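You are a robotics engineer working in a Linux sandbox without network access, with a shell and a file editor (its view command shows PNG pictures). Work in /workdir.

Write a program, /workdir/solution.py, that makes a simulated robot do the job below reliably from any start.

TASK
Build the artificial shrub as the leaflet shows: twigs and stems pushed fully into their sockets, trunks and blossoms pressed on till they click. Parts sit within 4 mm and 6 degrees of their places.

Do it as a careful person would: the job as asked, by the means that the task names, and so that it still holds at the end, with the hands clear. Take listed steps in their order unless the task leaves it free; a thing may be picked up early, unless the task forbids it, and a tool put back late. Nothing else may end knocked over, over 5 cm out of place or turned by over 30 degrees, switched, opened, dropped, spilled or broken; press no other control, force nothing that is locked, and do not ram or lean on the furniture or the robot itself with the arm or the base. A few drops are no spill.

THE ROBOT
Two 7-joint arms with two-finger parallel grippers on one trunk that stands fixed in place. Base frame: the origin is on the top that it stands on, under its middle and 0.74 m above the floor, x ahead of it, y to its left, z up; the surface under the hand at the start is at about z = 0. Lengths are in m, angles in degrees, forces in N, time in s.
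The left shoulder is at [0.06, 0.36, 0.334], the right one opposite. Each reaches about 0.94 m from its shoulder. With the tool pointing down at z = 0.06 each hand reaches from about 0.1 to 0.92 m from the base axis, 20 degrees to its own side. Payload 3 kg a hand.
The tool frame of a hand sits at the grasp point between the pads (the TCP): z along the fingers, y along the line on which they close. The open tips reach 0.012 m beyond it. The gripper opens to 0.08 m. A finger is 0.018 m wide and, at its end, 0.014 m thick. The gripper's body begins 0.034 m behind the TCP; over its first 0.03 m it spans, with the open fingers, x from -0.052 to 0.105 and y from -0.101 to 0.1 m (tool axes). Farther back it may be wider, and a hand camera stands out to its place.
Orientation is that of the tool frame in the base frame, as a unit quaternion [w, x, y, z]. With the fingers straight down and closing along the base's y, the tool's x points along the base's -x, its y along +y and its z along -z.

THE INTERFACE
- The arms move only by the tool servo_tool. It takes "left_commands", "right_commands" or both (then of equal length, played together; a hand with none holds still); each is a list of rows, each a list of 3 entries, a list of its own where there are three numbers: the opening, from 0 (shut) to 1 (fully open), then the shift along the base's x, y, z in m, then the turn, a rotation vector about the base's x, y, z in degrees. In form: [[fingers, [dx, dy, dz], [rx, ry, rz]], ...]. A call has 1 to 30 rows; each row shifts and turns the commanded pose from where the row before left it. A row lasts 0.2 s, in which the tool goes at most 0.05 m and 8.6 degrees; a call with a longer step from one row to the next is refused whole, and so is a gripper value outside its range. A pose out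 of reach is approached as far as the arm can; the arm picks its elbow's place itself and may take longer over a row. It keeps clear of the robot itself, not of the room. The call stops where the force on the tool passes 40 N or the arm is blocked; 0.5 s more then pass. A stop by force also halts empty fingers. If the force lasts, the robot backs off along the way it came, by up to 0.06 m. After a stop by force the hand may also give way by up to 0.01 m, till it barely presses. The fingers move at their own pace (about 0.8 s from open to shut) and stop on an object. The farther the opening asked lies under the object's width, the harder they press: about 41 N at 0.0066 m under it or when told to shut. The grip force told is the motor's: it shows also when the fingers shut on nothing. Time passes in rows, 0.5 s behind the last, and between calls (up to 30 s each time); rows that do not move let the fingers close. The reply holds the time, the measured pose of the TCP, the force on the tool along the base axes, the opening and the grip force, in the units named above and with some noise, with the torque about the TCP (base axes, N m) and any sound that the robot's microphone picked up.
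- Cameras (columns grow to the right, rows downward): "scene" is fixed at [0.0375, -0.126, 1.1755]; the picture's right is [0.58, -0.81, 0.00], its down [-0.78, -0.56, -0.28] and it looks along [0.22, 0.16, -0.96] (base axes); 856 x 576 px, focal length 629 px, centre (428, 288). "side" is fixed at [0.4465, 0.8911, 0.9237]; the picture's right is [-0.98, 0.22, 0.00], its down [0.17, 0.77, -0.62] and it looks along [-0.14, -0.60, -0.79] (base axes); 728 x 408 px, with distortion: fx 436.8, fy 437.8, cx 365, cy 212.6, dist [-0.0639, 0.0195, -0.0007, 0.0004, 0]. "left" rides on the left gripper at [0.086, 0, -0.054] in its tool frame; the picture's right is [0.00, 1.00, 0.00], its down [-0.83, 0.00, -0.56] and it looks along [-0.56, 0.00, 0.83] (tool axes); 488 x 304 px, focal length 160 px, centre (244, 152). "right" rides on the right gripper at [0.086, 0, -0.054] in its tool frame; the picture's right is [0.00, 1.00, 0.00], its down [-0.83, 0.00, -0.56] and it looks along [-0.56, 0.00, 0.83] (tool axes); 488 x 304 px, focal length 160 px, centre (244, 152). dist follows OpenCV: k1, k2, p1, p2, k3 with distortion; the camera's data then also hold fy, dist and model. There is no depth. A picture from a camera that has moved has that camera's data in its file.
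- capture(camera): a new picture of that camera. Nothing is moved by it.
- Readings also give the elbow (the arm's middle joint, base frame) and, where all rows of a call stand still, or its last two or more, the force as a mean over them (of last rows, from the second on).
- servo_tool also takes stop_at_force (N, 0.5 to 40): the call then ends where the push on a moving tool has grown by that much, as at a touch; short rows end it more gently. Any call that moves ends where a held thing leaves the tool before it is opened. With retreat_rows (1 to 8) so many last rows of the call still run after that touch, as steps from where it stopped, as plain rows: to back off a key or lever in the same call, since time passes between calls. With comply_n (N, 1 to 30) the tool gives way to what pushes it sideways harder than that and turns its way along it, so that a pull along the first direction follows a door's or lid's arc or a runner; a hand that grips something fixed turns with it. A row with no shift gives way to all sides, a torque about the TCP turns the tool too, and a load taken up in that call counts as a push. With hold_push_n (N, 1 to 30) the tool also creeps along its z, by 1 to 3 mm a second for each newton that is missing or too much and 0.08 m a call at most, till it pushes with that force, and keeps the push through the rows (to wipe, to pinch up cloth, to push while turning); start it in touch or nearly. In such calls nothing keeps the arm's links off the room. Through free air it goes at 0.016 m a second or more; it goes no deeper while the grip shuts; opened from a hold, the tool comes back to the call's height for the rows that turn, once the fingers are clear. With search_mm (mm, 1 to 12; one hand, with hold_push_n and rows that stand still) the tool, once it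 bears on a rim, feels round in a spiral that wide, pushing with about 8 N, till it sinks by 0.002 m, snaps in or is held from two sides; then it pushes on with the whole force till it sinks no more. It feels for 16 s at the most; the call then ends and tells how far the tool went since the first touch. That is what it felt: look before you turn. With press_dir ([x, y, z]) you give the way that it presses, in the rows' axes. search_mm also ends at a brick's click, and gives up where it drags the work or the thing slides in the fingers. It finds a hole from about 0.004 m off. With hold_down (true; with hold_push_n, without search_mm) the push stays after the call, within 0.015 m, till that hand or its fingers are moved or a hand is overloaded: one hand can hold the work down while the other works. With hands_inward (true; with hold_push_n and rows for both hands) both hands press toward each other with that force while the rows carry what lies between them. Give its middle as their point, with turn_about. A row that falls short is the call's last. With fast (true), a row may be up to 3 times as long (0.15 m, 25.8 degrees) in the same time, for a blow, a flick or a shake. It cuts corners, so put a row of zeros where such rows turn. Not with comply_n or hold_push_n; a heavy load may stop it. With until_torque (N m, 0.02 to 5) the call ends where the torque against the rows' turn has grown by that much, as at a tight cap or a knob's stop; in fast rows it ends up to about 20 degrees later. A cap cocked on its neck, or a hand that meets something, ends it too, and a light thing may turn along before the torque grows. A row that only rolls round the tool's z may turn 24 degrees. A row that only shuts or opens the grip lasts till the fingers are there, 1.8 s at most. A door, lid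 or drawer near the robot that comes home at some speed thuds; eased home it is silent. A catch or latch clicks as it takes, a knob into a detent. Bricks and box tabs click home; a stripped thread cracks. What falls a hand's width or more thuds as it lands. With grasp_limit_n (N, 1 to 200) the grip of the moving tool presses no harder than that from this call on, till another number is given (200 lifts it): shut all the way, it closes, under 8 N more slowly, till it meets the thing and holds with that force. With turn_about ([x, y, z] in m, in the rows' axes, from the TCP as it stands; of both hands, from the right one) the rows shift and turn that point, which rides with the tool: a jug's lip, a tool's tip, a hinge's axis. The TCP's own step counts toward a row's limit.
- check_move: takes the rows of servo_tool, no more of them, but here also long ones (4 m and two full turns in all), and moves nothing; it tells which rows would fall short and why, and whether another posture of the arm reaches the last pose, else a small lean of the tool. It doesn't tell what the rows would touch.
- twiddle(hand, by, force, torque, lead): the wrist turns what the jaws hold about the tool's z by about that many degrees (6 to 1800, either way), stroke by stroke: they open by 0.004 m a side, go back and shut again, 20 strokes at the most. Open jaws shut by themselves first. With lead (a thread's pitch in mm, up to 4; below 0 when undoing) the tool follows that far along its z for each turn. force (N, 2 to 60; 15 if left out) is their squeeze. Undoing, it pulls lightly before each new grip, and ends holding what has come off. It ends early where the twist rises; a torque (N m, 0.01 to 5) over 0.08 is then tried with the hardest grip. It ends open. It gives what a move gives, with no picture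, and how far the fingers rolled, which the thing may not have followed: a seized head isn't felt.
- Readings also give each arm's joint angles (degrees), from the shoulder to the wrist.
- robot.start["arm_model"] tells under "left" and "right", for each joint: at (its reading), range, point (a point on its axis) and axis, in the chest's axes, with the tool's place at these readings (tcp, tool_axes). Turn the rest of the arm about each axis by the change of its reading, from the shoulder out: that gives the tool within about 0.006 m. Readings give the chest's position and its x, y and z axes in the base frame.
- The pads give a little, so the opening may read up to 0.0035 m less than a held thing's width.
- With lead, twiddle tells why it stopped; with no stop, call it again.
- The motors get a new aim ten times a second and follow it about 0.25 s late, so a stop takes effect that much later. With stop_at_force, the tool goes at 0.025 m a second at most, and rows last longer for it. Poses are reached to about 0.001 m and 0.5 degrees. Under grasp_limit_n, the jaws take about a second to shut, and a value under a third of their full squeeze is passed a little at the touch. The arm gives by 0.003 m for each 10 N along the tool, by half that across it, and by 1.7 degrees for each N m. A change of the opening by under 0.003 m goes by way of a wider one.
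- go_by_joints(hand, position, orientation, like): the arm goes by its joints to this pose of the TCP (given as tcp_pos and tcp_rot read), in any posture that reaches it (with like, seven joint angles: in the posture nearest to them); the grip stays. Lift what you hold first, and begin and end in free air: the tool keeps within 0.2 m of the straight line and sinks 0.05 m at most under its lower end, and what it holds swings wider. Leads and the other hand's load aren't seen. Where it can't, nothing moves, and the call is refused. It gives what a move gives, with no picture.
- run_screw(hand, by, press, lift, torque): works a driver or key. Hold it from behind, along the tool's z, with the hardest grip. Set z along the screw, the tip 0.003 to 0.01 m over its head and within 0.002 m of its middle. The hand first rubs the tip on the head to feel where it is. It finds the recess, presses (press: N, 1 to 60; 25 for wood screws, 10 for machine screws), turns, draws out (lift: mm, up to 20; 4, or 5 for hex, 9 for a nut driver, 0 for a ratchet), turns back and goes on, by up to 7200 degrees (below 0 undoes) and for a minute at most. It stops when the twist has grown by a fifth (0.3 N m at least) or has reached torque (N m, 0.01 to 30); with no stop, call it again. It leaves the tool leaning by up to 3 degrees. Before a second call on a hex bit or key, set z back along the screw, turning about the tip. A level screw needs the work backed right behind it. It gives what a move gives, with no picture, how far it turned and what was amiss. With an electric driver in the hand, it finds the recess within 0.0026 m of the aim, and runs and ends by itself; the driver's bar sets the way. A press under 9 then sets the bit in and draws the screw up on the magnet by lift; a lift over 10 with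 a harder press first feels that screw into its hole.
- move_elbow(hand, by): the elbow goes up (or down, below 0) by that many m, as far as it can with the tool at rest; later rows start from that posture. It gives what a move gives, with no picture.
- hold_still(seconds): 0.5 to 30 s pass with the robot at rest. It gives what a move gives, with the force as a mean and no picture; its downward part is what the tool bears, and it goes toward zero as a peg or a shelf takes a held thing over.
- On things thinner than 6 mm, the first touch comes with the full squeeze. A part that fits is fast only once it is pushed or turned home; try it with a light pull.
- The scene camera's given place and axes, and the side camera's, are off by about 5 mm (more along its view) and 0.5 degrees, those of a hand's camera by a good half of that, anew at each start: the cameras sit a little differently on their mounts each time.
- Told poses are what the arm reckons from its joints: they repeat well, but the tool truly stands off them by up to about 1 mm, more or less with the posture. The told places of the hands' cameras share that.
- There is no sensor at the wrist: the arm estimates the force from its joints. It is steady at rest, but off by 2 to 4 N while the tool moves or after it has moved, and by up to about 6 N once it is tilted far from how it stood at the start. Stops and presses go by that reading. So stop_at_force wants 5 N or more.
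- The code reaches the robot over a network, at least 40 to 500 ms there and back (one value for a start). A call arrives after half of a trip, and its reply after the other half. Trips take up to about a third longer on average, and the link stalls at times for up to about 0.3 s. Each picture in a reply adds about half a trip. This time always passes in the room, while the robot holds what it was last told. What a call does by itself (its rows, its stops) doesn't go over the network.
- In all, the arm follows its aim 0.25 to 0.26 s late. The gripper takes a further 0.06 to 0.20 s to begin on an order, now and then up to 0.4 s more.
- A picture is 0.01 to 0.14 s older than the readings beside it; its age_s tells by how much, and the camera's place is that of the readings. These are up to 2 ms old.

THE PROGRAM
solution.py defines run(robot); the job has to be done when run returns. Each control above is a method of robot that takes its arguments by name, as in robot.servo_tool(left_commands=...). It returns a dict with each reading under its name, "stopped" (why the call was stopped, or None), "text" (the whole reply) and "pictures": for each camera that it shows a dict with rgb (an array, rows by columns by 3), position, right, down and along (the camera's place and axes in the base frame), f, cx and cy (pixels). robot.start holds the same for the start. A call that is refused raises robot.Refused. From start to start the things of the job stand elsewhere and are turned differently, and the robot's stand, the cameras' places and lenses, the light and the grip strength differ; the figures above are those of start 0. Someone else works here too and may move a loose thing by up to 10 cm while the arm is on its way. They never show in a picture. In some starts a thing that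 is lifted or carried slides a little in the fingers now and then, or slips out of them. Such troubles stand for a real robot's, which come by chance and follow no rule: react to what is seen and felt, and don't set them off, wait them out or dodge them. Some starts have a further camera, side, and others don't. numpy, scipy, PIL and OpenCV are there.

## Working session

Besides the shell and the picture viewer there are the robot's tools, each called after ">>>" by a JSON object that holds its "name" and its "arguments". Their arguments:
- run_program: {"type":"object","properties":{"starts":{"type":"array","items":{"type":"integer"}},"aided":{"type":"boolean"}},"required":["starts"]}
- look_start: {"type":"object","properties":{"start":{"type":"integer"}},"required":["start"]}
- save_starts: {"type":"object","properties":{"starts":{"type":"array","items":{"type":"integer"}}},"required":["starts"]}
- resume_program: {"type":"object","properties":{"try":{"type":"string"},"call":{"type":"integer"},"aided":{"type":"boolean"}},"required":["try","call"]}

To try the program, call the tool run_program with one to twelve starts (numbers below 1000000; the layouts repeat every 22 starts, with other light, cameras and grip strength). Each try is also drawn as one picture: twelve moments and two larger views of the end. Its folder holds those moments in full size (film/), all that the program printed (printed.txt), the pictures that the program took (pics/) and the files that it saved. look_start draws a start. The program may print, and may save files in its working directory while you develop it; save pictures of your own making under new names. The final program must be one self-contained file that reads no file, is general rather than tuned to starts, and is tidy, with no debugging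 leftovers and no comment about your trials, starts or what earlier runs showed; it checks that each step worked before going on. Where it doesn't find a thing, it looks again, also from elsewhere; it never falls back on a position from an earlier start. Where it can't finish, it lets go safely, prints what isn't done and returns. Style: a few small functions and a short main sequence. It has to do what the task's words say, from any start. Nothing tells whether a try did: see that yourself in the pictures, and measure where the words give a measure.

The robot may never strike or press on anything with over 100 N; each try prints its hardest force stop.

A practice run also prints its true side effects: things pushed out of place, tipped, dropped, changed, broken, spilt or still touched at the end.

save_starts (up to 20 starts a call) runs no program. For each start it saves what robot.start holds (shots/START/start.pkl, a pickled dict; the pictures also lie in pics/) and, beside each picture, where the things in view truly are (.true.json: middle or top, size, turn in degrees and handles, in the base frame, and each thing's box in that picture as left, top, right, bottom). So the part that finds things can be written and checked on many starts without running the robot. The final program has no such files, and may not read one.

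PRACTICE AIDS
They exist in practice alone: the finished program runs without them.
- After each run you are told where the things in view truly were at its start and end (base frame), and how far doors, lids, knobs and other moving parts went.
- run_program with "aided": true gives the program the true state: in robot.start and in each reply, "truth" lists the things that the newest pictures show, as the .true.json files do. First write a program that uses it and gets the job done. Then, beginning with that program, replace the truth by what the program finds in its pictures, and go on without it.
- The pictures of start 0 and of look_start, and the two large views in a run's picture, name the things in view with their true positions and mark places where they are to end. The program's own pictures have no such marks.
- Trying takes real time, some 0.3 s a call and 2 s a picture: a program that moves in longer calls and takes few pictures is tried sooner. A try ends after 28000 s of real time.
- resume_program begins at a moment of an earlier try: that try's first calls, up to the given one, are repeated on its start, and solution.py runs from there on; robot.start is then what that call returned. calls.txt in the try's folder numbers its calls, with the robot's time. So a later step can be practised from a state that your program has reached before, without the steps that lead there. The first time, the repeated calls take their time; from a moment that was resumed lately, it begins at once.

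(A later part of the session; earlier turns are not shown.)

View /workdir/tmp/a.png

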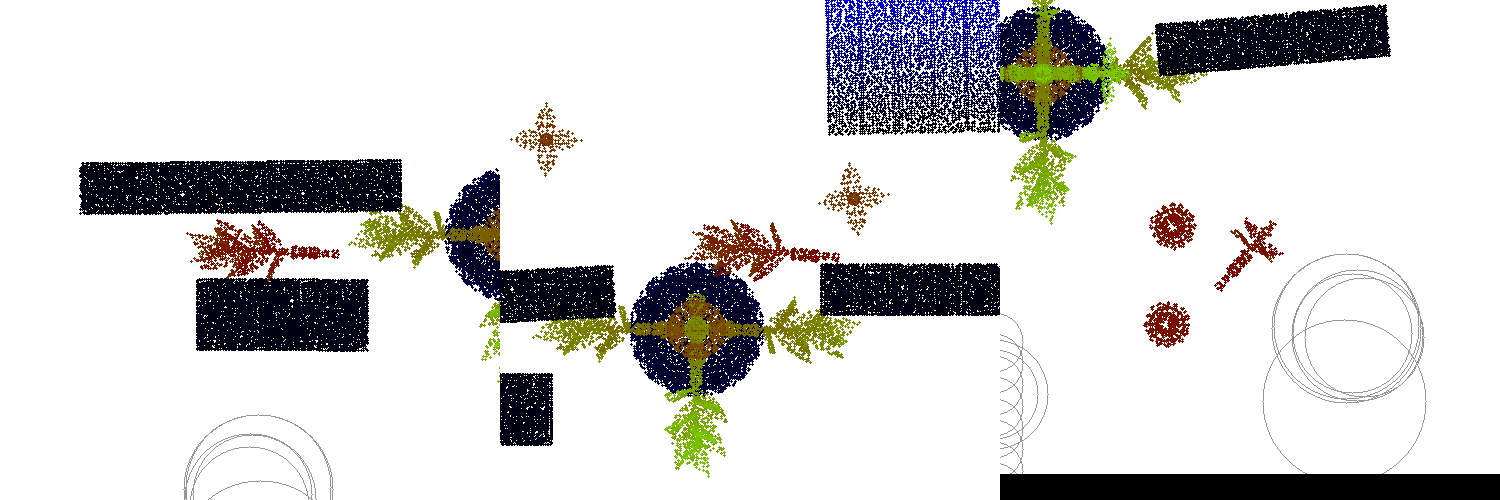

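```bash
cd /workdir && cp -r src old/src_j 2>/dev/null; ls; wc -l src/*
```

```text
dev
old
pics
runs
shots
solution.py
src
start0
tmp
  135 src/1_geometry.py
  110 src/2_parts.py
  375 src/3_arms.py
  215 src/4_vision.py
  182 src/5_finding.py
  185 src/6_cell.py
  180 src/7_planning.py
  322 src/8_job.py
 1704 total
```

```bash
cd /workdir && cat src/7_planning*
```

```text
# ---------------------------------------------------------------- planning

Grasp = namedtuple('Grasp', 'pose width cost')
Pick = namedtuple('Pick', 'cost thing arm grasp posture seat', defaults=[None])
ALL_ROUND, ACROSS, ALONG, DIAGONAL = range(0, 360, 15), (0, 180), (90, 270), range(45, 360, 90)
ASKEW = [heading + off for heading in ALONG for off in (15, -15, 30, -30)]
# Where each part may be held: the height, how far the TCP stays short of the axis, the headings, and the width there.
# By its top a part can be put in. Held askew it is only carried; held by its foot it is passed to the other hand.
HANDLES = {
    'top': {'ring': [(0.018, 0, ALL_ROUND, 0.055)],
            'lower': [(0.095, 0, ALONG, 0.0206)],
            'twig': [(0.133, 0, ALONG, 0.0235), (0.145, 0, DIAGONAL, 0.023)],
            'upper': [(0.07, 0, ALL_ROUND, 0.015), (0.074, 0.005, ALL_ROUND, 0.015), (0.072, 0.008, ALONG, 0.015)],
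            'stem': [(0.081, 0, ALL_ROUND, 0.01), (0.081, 0.005, ALL_ROUND, 0.01)],
            'blossom': [(0.019, 0, ALL_ROUND, 0.044), (0.017, 0.007, ALL_ROUND, 0.044)]},
    'askew': {'lower': [(0.097, 0, ASKEW, 0.0255)], 'twig': [(0.145, 0, DIAGONAL, 0.023)]},
    'foot': {'lower': [(0.025, 0.004, ALL_ROUND, 0.023), (0.01, 0.004, ACROSS, 0.008), (0.01, 0.004, ALONG, 0.013)],
             'twig': [(0.032, 0.004, ALL_ROUND, 0.012), (0.038, 0.007, ALL_ROUND, 0.012)],
             'upper': [(0.004, 0.005, ALONG, 0.013), (0.004, 0.005, ACROSS, 0.008), (0.026, 0.005, ALL_ROUND, 0.018)],
             'stem': [(0.032, 0.005, ALL_ROUND, 0.012), (0.035, 0.007, ALL_ROUND, 0.012)],
             'blossom': [(0.001, 0.004, ALL_ROUND, 0.023)]}}
# The handles with the tilts of the hand against the part's axis, in the order in which they are tried.
BY_TOP = [('top', tilts) for tilts in ((0, 15), (30,), (45,), (60,))]
ANYHOW = BY_TOP + [('askew', (0, 15, 30, 45, 60)), ('foot', (90, 105, 120)), ('foot', (135, 150, 165, 180)),
                   ('top', (75, 90)), ('foot', (45, 60, 75)), ('askew', (75, 90))]
EXTRA_OPENING, APPROACH, RUN_UP, MARGIN = 0.02, 0.055, 0.03, 0.003


def backed(pose, distance):
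    return pose @ shift(z=-distance)


def bulk(kind, pose):
    """How wide the part is where the fingers pass on their way to this grasp."""
    x, y, z = carry(inverse(pose), CLOUDS[kind]).T
    return 2 * abs(y[(abs(x) < 0.0105) & (z < 0.0125)]).max()


@functools.cache
def grasp_families(kind, end, tilts):
    """The grasps at this end of a part with the hand tilted so, in families that are alike at the seat."""
    families = {}
    for rank, (height, short, headings, width) in enumerate(HANDLES[end].get(kind, ())):
        def pose_at(heading, tilt):
            return backed(shift(z=height) @ turn(Z, heading) @ DOWN @ turn(Y, tilt), short)

        balls, handle = hand_balls(width), bulk(kind, pose_at(headings[0], 0)) if end == 'top' else width
        for heading, tilt in itertools.product(headings, {*tilts, *np.negative(tilts)} - {-180}):
            pose = pose_at(heading, tilt)
            body = placed(pose, balls[balls[:, 2] < -0.03])
            foot_in_sight = end != 'top' or abs(inverse(pose)[0, 3]) < 0.1
            if foot_in_sight and bulk(kind, pose) < handle + 0.004 and gap_between(body, part_balls(kind)) > -0.002:
                key = rank, tilt, heading % 180 * (kind in KEYED and end == 'top')
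                hidden = max(np.sin(np.radians(tilt + 32)) * (-1 if end == 'foot' else 1) - 0.75, 0)
                families.setdefault(key, []).append(Grasp(pose, width, abs(tilt) / 50 * (end != 'foot') + 10 * hidden + rank))
    return list(families.values())


def way_up(thing):
    """The shift that frees a part from where it stands."""
    pose = thing.at()
    in_hole = thing.sunk or pose[2, 3] > 0.004 and pose[2, 2] > 0.9
    return shift(*(0.028 * pose[:3, 2] if in_hole else 0.012 * Z))


def best_pick(arm, thing, family, obstacles):
    """The best way to take a part with a grasp of this family, or None."""
    tools = thing.at() @ np.array([grasp.pose for grasp in family])
    balls, picks = hand_balls(family[0].width + EXTRA_OPENING), []
    room = obstacles.gap(placed(tools, balls))
    for i in np.argsort(-room + RANDOM.uniform(0, 0.004, len(tools))):
        tool, grasp = tools[i], family[i]
        if len(picks) == 4 or room[i] < MARGIN or any(a is arm and np.abs(g.pose - grasp.pose).max() < 0.2 for a, g in thing.tried):
            continue
        away = backed(way_up(thing) @ tool, APPROACH)
        plan = arm.plan([backed(tool, APPROACH), tool, way_up(thing) @ tool, away], balls, obstacles, MARGIN)
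        if plan and obstacles.gap(placed(away @ inverse(grasp.pose), part_balls(thing.kind))) > 0:
            picks.append(Pick(plan.cost + grasp.cost, thing, arm, grasp, plan.posture))
    return cheapest(picks)


def easiest_pick(cell, thing, tiers, arms=None, without=(), **options):
    """A way to take a part with a grasp of the first tier that has one, or None."""
    obstacles = {arm: cell.obstacles(arm, [thing, *without], **options) for arm in arms or cell.arms}
    picks = (cheapest(best_pick(arm, thing, family, obstacles[arm]) for arm in obstacles
                      for family in grasp_families(thing.kind, *tier)) for tier in tiers)
    return next(filter(None, picks), None)


def place_plan(arm, kind, seat, grasp, obstacles, margin=MARGIN):
    """The best way to put a part that is held so into its seat, tagged with the part's spin, or None."""
    depth, balls, plans = JOINTS[kind].depth, hand_balls(grasp.width + EXTRA_OPENING), []
    for spin in ACROSS if kind in KEYED else ALL_ROUND:
        poses = [seat.at() @ turn(Z, spin) @ shift(z=z) @ grasp.pose for z in (depth + RUN_UP, depth, 0)]
        plans.append(arm.plan(poses + [backed(poses[-1], APPROACH)], balls, obstacles, margin - 0.003 * (kind == 'ring'), spin))
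    return cheapest(plans)


def seat_for(cell, arm):
    """The hardest of the open seats that the load can be brought to as it is held, or None."""
    grasp, obstacles = Grasp(inverse(arm.held()), arm.width, 0), cell.obstacles(arm)
    plans = {seat: place_plan(arm, arm.load.kind, seat, grasp, obstacles) for seat in open_seats(cell.things, arm.load.kind)}
    return max(filter(plans.get, plans), key=lambda seat: plans[seat].cost, default=None)


def choose(cell, things, tiers=BY_TOP):
    """The pick and seat for the next step, with the hand as little tilted as can be.

    Where there is a choice of parts, the hardest seat comes first.
    """
    kind = things[0].kind
    seats, found = open_seats(cell.things, kind), []
    obstacles = {(arm, thing): cell.obstacles(arm, [thing]) for arm in cell.arms for thing in things}
    for tier in tiers:
        options = {seat: [] for seat in seats}
        for arm, family in itertools.product(cell.arms, grasp_families(kind, *tier) if seats else ()):
            pick = cheapest(best_pick(arm, thing, family, obstacles[arm, thing]) for thing in things)
            for seat in seats if pick else ():
                if plan := place_plan(arm, kind, seat, pick.grasp, obstacles[arm, pick.thing]):
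                    options[seat].append(pick._replace(cost=pick.cost + plan.cost, seat=seat))
        found += [cheapest(options[seat]) for seat in seats if options[seat]]
        seats = [seat for seat in seats if not options[seat]]
    return max(found, key=lambda pick: pick.cost, default=None)


def is_hemmed_in(cell, thing):
    """Whether a loose part will be hard to get at beside the shrub when its turn comes."""
    kinds = PARTS[:PARTS.index(thing.kind) + 1]
    ghosts = [Thing(ghost.kind, ghost.at() @ turn(Z, spin) @ np.diag((1.2, 1.2, 1.1, 1)))
              for ghost in yet_to_come(cell.things) if ghost.kind in kinds for spin in (0, 45, 90)]
    then = dict(without=cell.loose(*kinds), also=ghosts)
    if easiest_pick(cell, thing, BY_TOP[:2], **then):
        return False
    return bool(easiest_pick(cell, thing, BY_TOP[:2])) or not easiest_pick(cell, thing, BY_TOP[2:], **then)


def any_pick(cell, thing, without=()):
    """Any way to take a part, if need be closer by the robot's body than usual."""
    picks = (easiest_pick(cell, thing, ANYHOW, without=without, dared=dared) for dared in (0, 0.005, 0.012))
    return next(filter(None, picks), None)


def in_the_way(cell, thing):
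    """A neighbour that has to go before this part can be taken, or None."""
    near = cell.parts_near(thing, 0.25)
    if near and any_pick(cell, thing, near):
        return next((near[i] for i in range(len(near)) if any_pick(cell, thing, near[:i + 1])), None)
    return None


def free_spots(cell, arm):
    """Places on the table within the arm's reach that have room round them, the best first."""
    middle = cell.planter().at()[:3, 3]
    spots = np.mgrid[0.12:0.6:0.03, -0.48:0.5:0.03].reshape(2, -1).T + (0, middle[1])
    points = np.vstack([thing.cloud() for thing in cell.things + yet_to_come(cell.things) if thing is not arm.load])
    room = cKDTree(points[:, :2]).query(spots)[0]
    for foot in [a.shoulder for a in cell.arms] + [POLE[0]]:
        room = np.minimum(room, np.linalg.norm(spots - foot[:2], axis=1) - 0.13)
    merit = np.minimum(room, 0.11) - 0.1 * np.linalg.norm(spots - middle[:2], axis=1) - 0.2 * np.maximum(0.3 - spots[:, 0], 0)
    return [spots[i] for i in np.argsort(-merit) if room[i] > 0.05 and np.linalg.norm(spots[i] - arm.shoulder[:2]) < 0.85]


def aside_plans(cell, arm):
    """Ways to set the load down on the table, tagged with the tool's pose: upright, else with the hand pointing down."""
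    obstacles, spots, balls = cell.obstacles(arm), free_spots(cell, arm), hand_balls(arm.width + EXTRA_OPENING)
    lowest = min(carry(DOWN @ arm.held(), CORNERS[arm.load.kind])[:, 2].min(), -0.016)
    for tool, spot in itertools.product((inverse(arm.held()), shift(z=-lowest) @ DOWN), spots):
        tools = [shift(*spot) @ turn(Z, spin) @ tool for spin in ALL_ROUND[::2]]
        if plan := cheapest(arm.plan([shift(z=RUN_UP) @ t, t, backed(t, APPROACH)], balls, obstacles, MARGIN, t) for t in tools):
            yield plan


def offer_plans(cell, arm):
    """Ways to hold the load out toward the other arm, high over the table, the best first."""
    obstacles, side = cell.obstacles(arm), np.sign(arm.shoulder[1])
    poses = [shift(0.42, 0, 0.42) @ turn(X, side * lean) @ turn(Z, spin) for lean in (50, 90) for spin in ALL_ROUND[::3]]
    plans = [arm.plan([pose @ inverse(arm.held())], arm.own_balls(), obstacles, 0.03) for pose in poses]
    return sorted(filter(None, plans), key=lambda plan: plan.cost)
```

```bash
cd /workdir && cat src/8_job*
```

```text
# ---------------------------------------------------------------- handling

SQUEEZE = {'ring': 15, 'lower': 40, 'twig': 40, 'upper': 40, 'stem': 40, 'blossom': 20}
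# The hardest push on a part on its way in, and at its seat.
PUSH = {'ring': (4.5, 4.5), 'lower': (10, 22), 'twig': (4.5, 4.5), 'upper': (10, 22), 'stem': (4.5, 4.5), 'blossom': (4.5, 8)}
CLICKING = 'lower', 'upper', 'blossom'
# Offsets at which a joint is tried: in mm toward the hand's camera and across, and a turn in degrees.
PROBES = ((0, 0, 0), (1.2, 0, 0), (-1.2, 0, 0), (0, 1.1, 0), (0, -1.1, 0), (0.6, 0, 2.5), (-0.6, 0, -2.5), (2.4, 0, 0),
          (-2.4, 0, 0), (1.4, 1.6, 0), (-1.4, -1.6, 0), (1.4, -1.6, 0), (-1.4, 1.6, 0))
# How far, in mm and degrees, each thing may be off its place on the shrub, and a part off its place in the fingers.
LEEWAY = {'planter': ((1, 1, 0.01), (0.01, 0.01, 0.2)), 'lower': (0.15, 0.15), 'upper': (0.15, 0.15), 'stem': (0.3, 3)}
IN_HAND = (0.2, 0.2, 0.2), (0.5, 1, 1)
# How a part may have slid in the fingers, in the tool frame.
SLIDES = ([turn(Y, degrees) for degrees in (12, -12, 25, -25, 40, -40)]
          + [shift(x, 0, z) for x, z in ((0, 0.007), (0, 0.014), (0, -0.007), (0.007, 0), (-0.007, 0))])


def look_at_loose(cell, views, thing):
    if settle(views, thing, cell.things, spread=((2, 2, 0.3), (0.5, 0.5, 3)) if thing.stands() else (1.5, 2)) < FAINT:
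        raise Trouble(f'the {thing.kind} is not where it was')
    check(cell, thing, 'loose')  #dbg


def look_at_load(cell, arm, may_hide=False):
    """A view of the load, which may have slid in the fingers or out of them.

    Petals show a pose only roughly, so a blossom that has slid has to be taken afresh before it is put on.
    """
    view, thing = cell.snap(arm), arm.load
    before, thing.local, arm.grip.local = thing.local, arm.held(), np.eye(4)
    guesses = [slide @ thing.local for slide in SLIDES] + [thing.local @ shift(z=z) for z in (0.007, 0.013)]
    unmoved = fit([view], [thing], cell.things, {thing: IN_HAND}, (3, 2), with_slack=False)
    share = settle([view], thing, cell.things, guesses + spins_of(thing)[:4], (2, 3), enough=0.38)
    log('  in hand', (twist_of(thing.local @ inverse(before)) * ([1000] * 3 + [57] * 3)).round(1), '%.2f -> %.2f' % (unmoved, share))  #dbg
    check(cell, thing, 'held')  #dbg
    if share < max(unmoved + 0.1, PLAIN) or thing.kind == 'blossom' and is_near(thing.local, before):
        thing.local = before
    elif thing.kind == 'blossom' and not may_hide:
        raise Trouble('the blossom has slid in the fingers')
    if arm.width < 0.003 or max(unmoved, share) < PLAIN and not may_hide:
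        raise Trouble(f'the {thing.kind} is not in the fingers as it was')
    return view


def look_at_seated(cell, arm, thing):
    share = settle([cell.snap(arm)], thing, cell.things, spins_of(thing), SEATED)
    log('  seated %.2f' % share, (twist_of(inverse(thing.home) @ thing.local) * ([1000] * 3 + [57] * 3)).round(1))  #dbg
    check(cell, thing, 'seated')  #dbg
    if share < FAINT or not is_near(thing.local, thing.home):
        thing.local = thing.home
        raise Trouble(f'the {thing.kind} is not seen in its seat')


def pick_up(cell, pick):
    """Take a part from where it stands, or from the other hand."""
    _, thing, arm, grasp, posture, _ = pick
    other = cell.other(arm)
    log('PICK', thing.kind, thing.at()[:3, 3].round(3), arm.name, 'tilt %.0f' % np.degrees(np.arctan2(-grasp.pose[2, 0], -grasp.pose[2, 2])), 'h %.0f' % (1000 * grasp.pose[2, 3]), 'cost %.1f' % pick.cost, pick.seat and pick.seat.at()[:3, 2].round(1))  #dbg
    cell.park(other)
    arm.set_fingers(grasp.width + EXTRA_OPENING)
    thing.tried.append((arm, grasp))
    arm.travel(posture, cell.obstacles(arm))
    views = [cell.snap(arm)]
    look_at_loose(cell, views, thing)
    arm.glide(backed(thing.at() @ grasp.pose, 0.04))
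    arm.glide(thing.at() @ grasp.pose, 0.012)
    look_at_loose(cell, views + [cell.snap(arm)], thing)
    arm.set_fingers(0, grasp_limit_n=SQUEEZE[thing.kind])
    log('  width', arm.width, 'F', arm.force)  #dbg
    if not grasp.width / 2 < arm.width < grasp.width + 0.005:
        raise Trouble(f'the fingers did not close on the {thing.kind} as they should')
    lifted, held = way_up(thing) @ arm.at(), inverse(arm.at()) @ thing.at()
    thing.local = shift(y=-(held @ grasp.pose)[1, 3]) @ held
    thing.parent, thing.sunk, arm.load, arm.grip.local = arm.grip, 0, thing, np.eye(4)
    if other.load:
        let_go(other)
        cell.park(other)
    else:
        arm.glide(lifted, 0.008)
        arm.glide(backed(lifted, APPROACH), 0.02)
    look_at_load(cell, arm, may_hide=not pick.seat)


def let_go(arm):
    """Open the fingers and draw the hand back."""
    if arm.load and arm.load.parent is arm.grip:
        arm.load.loosen()
    arm.load = None
    arm.set_fingers(arm.width + EXTRA_OPENING)
    arm.glide(backed(arm.at(), APPROACH), 0.015)


def measure(cell, views, arm, seat):
    """Find where the load and its seat are."""
    hosts = [frame for frame, _ in seat.parent.chain()]
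    free = {arm.grip: IN_HAND, **{host: LEEWAY[host.kind] for host in hosts}}
    share = fit(views, [arm.load] + hosts, cell.things, free, (4, 3, 2, 2))
    offset = inverse(seat.at()) @ arm.load.at()  #dbg
    log('  measured %.2f' % share, (offset[:3, 3] * 1000).round(1), 'tilt %.1f' % angle(offset[:3, 2], Z), 'grip', (twist_of(arm.grip.local) * ([1000] * 3 + [57] * 3)).round(1))  #dbg
    check(cell, arm.load, 'measured', views, seat.parent)  #dbg
    if share < PLAIN:
        raise Trouble(f'the {arm.load.kind} and its seat are not seen well')


def height_over(seat, thing):
    return (inverse(seat.at()) @ thing.at())[2, 3]


def push(arm, seat):
    """Push the load along its seat's axis, step by step, till it clicks or stops. Tells whether it stopped at the bottom."""
    kind, inward, force_before = arm.load.kind, -seat.at()[:3, 2], arm.force
    told = height_over(seat, arm.load) - arm.lag() @ inward
    goals = np.r_[JOINTS[kind].depth - 0.001:0.004:-0.002, 0.003:-0.012:-0.0015]
    for goal in goals[goals < told]:
        arm.servo(inward * (told - goal), rows=int((told - goal) / 0.0025) + 1)
        told, height = goal, height_over(seat, arm.load)
        log('    push to %.1f F %.1f lag %.1f' % (height * 1000, (force_before - arm.force) @ inward, 1000 * arm.lag() @ inward))  #dbg
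        if max((force_before - arm.force) @ inward, STIFFNESS * arm.lag() @ inward) > PUSH[kind][int(height < 0.004)]:
            return abs(height) < 0.004
        if arm.clicked or height < -0.004:
            break
    return False


def press_home(arm, seat):
    """Push the load into its seat. Tells whether it went all the way, and clicked if it should.

    A part that leans does not click. It straightens in its seat when the fingers let it loose for a moment.
    """
    kind, arm.clicked = arm.load.kind, False
    at_bottom = push(arm, seat)
    log('  ended at %.1f' % (height_over(seat, arm.load) * 1000), at_bottom, arm.clicked)  #dbg
    if at_bottom and kind in CLICKING and not arm.clicked:
        arm.servo(-arm.lag())
        arm.set_fingers(arm.width + 0.006)
        arm.set_fingers(0, grasp_limit_n=SQUEEZE[kind])
        log('    regripped', arm.width, arm.clicked)  #dbg
        push(arm, seat)
    return arm.clicked if kind in CLICKING else at_bottom


def draw_back(arm, seat):
    """Draw the load out of its seat. If it clicks in just then, it is pushed back; tells whether that was so."""
    pressed, way = arm.at(), JOINTS[arm.load.kind].depth + 0.005 - height_over(seat, arm.load)
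    arm.glide(shift(*seat.at()[:3, 2] * way) @ pressed, 0.004)
    if arm.clicked:
        arm.glide(pressed, 0.004)
    return arm.clicked


def put_in(cell, arm, seat):
    """Bring the load to its seat, line it up by sight, and push it home; feel round for the hole if it is missed."""
    thing, depth, obstacles = arm.load, JOINTS[arm.load.kind].depth, cell.obstacles(arm)
    plan = place_plan(arm, thing.kind, seat, Grasp(inverse(arm.held()), arm.width, 0), obstacles, MARGIN - 0.003)
    if not plan:
        raise Trouble(f'the {thing.kind} cannot be brought to its seat as it is held')

    def line_up(gap, probe=(0, 0, 0)):
        pose = seat.at() @ turn(Z, plan.tag + probe[2]) @ shift(z=depth + gap)
        toward_camera = np.degrees(np.arctan2(*carry(inverse(pose), arm.camera.at()[:3, 3])[1::-1]))
        arm.glide(pose @ shift(*carry(turn(Z, toward_camera), (*probe[:2], 0)) / 1000) @ inverse(arm.held()), 0.012)

    arm.travel(plan.posture, obstacles)
    views = [look_at_load(cell, arm)]
    if settle(views, cell.planter(), cell.things, spread=SLIDING, enough=0) < PLAIN:
        raise Trouble('the planter is not where it was')
    for gap in (0.012, 0.004):
        measure(cell, views, arm, seat)
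        line_up(gap)
        views.append(cell.snap(arm))
    for probe in PROBES:
        measure(cell, views, arm, seat)
        line_up(0.003, probe)
        if press_home(arm, seat) or draw_back(arm, seat):
            thing.mount(seat, plan.tag)
            let_go(arm)
            return look_at_seated(cell, arm, thing)
        views = [look_at_load(cell, arm)]
    line_up(RUN_UP)
    raise Trouble(f'the {thing.kind} does not go home')


def set_aside(cell, arm, suits=lambda thing: True):
    """Set the load down on a free spot of the table, one that suits if there is any."""
    thing, plans = arm.load, list(itertools.islice(aside_plans(cell, arm), 12))
    if not plans:
        raise Trouble(f'there is no place to set the {thing.kind} down')
    plan = next((plan for plan in plans if suits(Thing(thing.kind, plan.tag @ arm.held()))), plans[0])
    log('ASIDE', thing.kind, (plan.tag @ arm.held())[:3, 2:].T.round(3).tolist(), len(plans))  #dbg
    arm.travel(plan.posture, cell.obstacles(arm))
    arm.glide(shift(z=RUN_UP - 0.005) @ plan.tag)
    arm.servo((plan.tag[2, 3] - 0.001 - arm.pose[2, 3]) * Z, rows=12, stop_at_force=8)
    arm.servo(-arm.lag())
    thing.tried, thing.moves = [], thing.moves + 1
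    let_go(arm)
    look_at_loose(cell, [cell.snap(arm)], thing)


def hand_over(cell, giver):
    """Pass the load to the other hand, which takes it by its top. Returns that hand's arm."""
    thing, taker = giver.load, cell.other(giver)
    for plan in offer_plans(cell, giver)[:5]:
        giver.travel(plan.posture, cell.obstacles(giver))
        look_at_load(cell, giver, may_hide=True)
        if pick := easiest_pick(cell, thing, BY_TOP[:2], [taker]):
            pick_up(cell, pick)
            return taker
    raise Trouble(f'the {thing.kind} cannot be passed to the other hand')


def move_on(cell, thing, suits=lambda thing: True, waiting=()):
    """Take a loose part, after any that are in its way, and stand it on a free spot. Tells whether it could be got at.

    A part that has to change hands on the way goes straight to its seat if it is its turn.
    """
    while not (pick := any_pick(cell, thing)):
        neighbour = in_the_way(cell, thing)
        if not neighbour or neighbour in waiting or not move_on(cell, neighbour, waiting=(*waiting, thing)):
            return False
        waiting = (*waiting, neighbour)
    pick_up(cell, pick)
    by_foot = pick.grasp.pose[2, 3] < HANDLES['top'][thing.kind][0][0] - 0.01
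    arm = hand_over(cell, pick.arm) if by_foot else pick.arm
    if by_foot and thing.kind == still_to_do(cell)[0] and (seat := seat_for(cell, arm)):
        put_in(cell, arm, seat)
    else:
        set_aside(cell, arm, suits)
    return True


# ---------------------------------------------------------------- the job

SETBACKS = 16


def make_way(cell, wanted):
    """Give a part that cannot be taken straight to its seat a better place, or else one that stands by the planter."""
    def suits(moved):
        return moved.kind != wanted[0].kind or choose(cell, [moved], BY_TOP[:2])

    near = cell.parts_near(cell.planter(), 0.2) * any(easiest_pick(cell, thing, BY_TOP) is not None for thing in wanted)
    for thing in sorted(dict.fromkeys(wanted + near), key=lambda thing: thing.moves):
        if thing.moves < 5 and move_on(cell, thing, suits):
            return
    for thing in wanted:
        thing.tried = []
    raise Trouble(f'no {wanted[0].kind} can be got at')


def add_part(cell, kind):
    """Put the next part of this kind on the shrub, or do what has to come before that."""
    if kind == 'twig' and not cell.cleared:
        for thing in cell.parts_near(cell.planter(), 0.32):
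            if is_hemmed_in(cell, thing):
                move_on(cell, thing)
        cell.cleared = True
    parts = cell.loose(kind)
    if not parts:
        raise Trouble(f'no loose {kind} is to be seen')
    pick = choose(cell, parts)
    if not pick:
        return make_way(cell, parts)
    pick_up(cell, pick)
    put_in(cell, pick.arm, pick.seat)


def empty_hands(cell):
    """Set down what the hands still hold, and open fingers that have closed on something else."""
    for arm in sorted(cell.arms, key=lambda arm: bool(arm.load)):
        if arm.load and arm.set_fingers(0, stop_at_force=40)['stopped']:
            arm.set_fingers(0, stop_at_force=40)
        if arm.load and arm.width > 0.003:
            cell.park(cell.other(arm))
            set_aside(cell, arm)
        elif arm.load:
            cell.things.remove(arm.load)
            arm.load = None
            arm.set_fingers(EXTRA_OPENING)
        elif not arm.opening:
            let_go(arm)


def still_to_do(cell):
    """The kinds of the parts that the shrub lacks, in the leaflet's order."""
    return [ghost.kind for ghost in yet_to_come(cell.things)] if cell.things else list(PARTS)


def build(cell):
    """Go through the leaflet's steps. Look over everything before that, after it, and after each setback."""
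    for setbacks in range(SETBACKS):
        try:
            empty_hands(cell)
            cell.survey()
            if not still_to_do(cell):
                return
            if setbacks < 2 and (missing := cell.missing([*PARTS, 'leaflet'])):
                raise Trouble(f'no {missing[0]} is to be seen')
            for _ in range(30):
                if still_to_do(cell):
                    checkpoint(cell)  #dbg
                    add_part(cell, still_to_do(cell)[0])
        except Trouble as trouble:
            print(f'Setback: {trouble}.')


def stand_clear(cell):
    try:
        empty_hands(cell)
        for arm in sorted(cell.arms, key=lambda arm: arm.pose[2, 3]):
            cell.park(arm)
    except Trouble as trouble:
        print(f'The hands stay where they are: {trouble}.')
        for arm in cell.arms:
            arm.set_fingers(arm.width + EXTRA_OPENING, stop_at_force=40)


def run(robot):
    cell = Cell(robot)  #final
    cell = restore(robot)  #dbg
    build(cell)
    stand_clear(cell)
    print(f'Not put on: {", ".join(still_to_do(cell))}.' if still_to_do(cell) else 'The shrub is built.')
```

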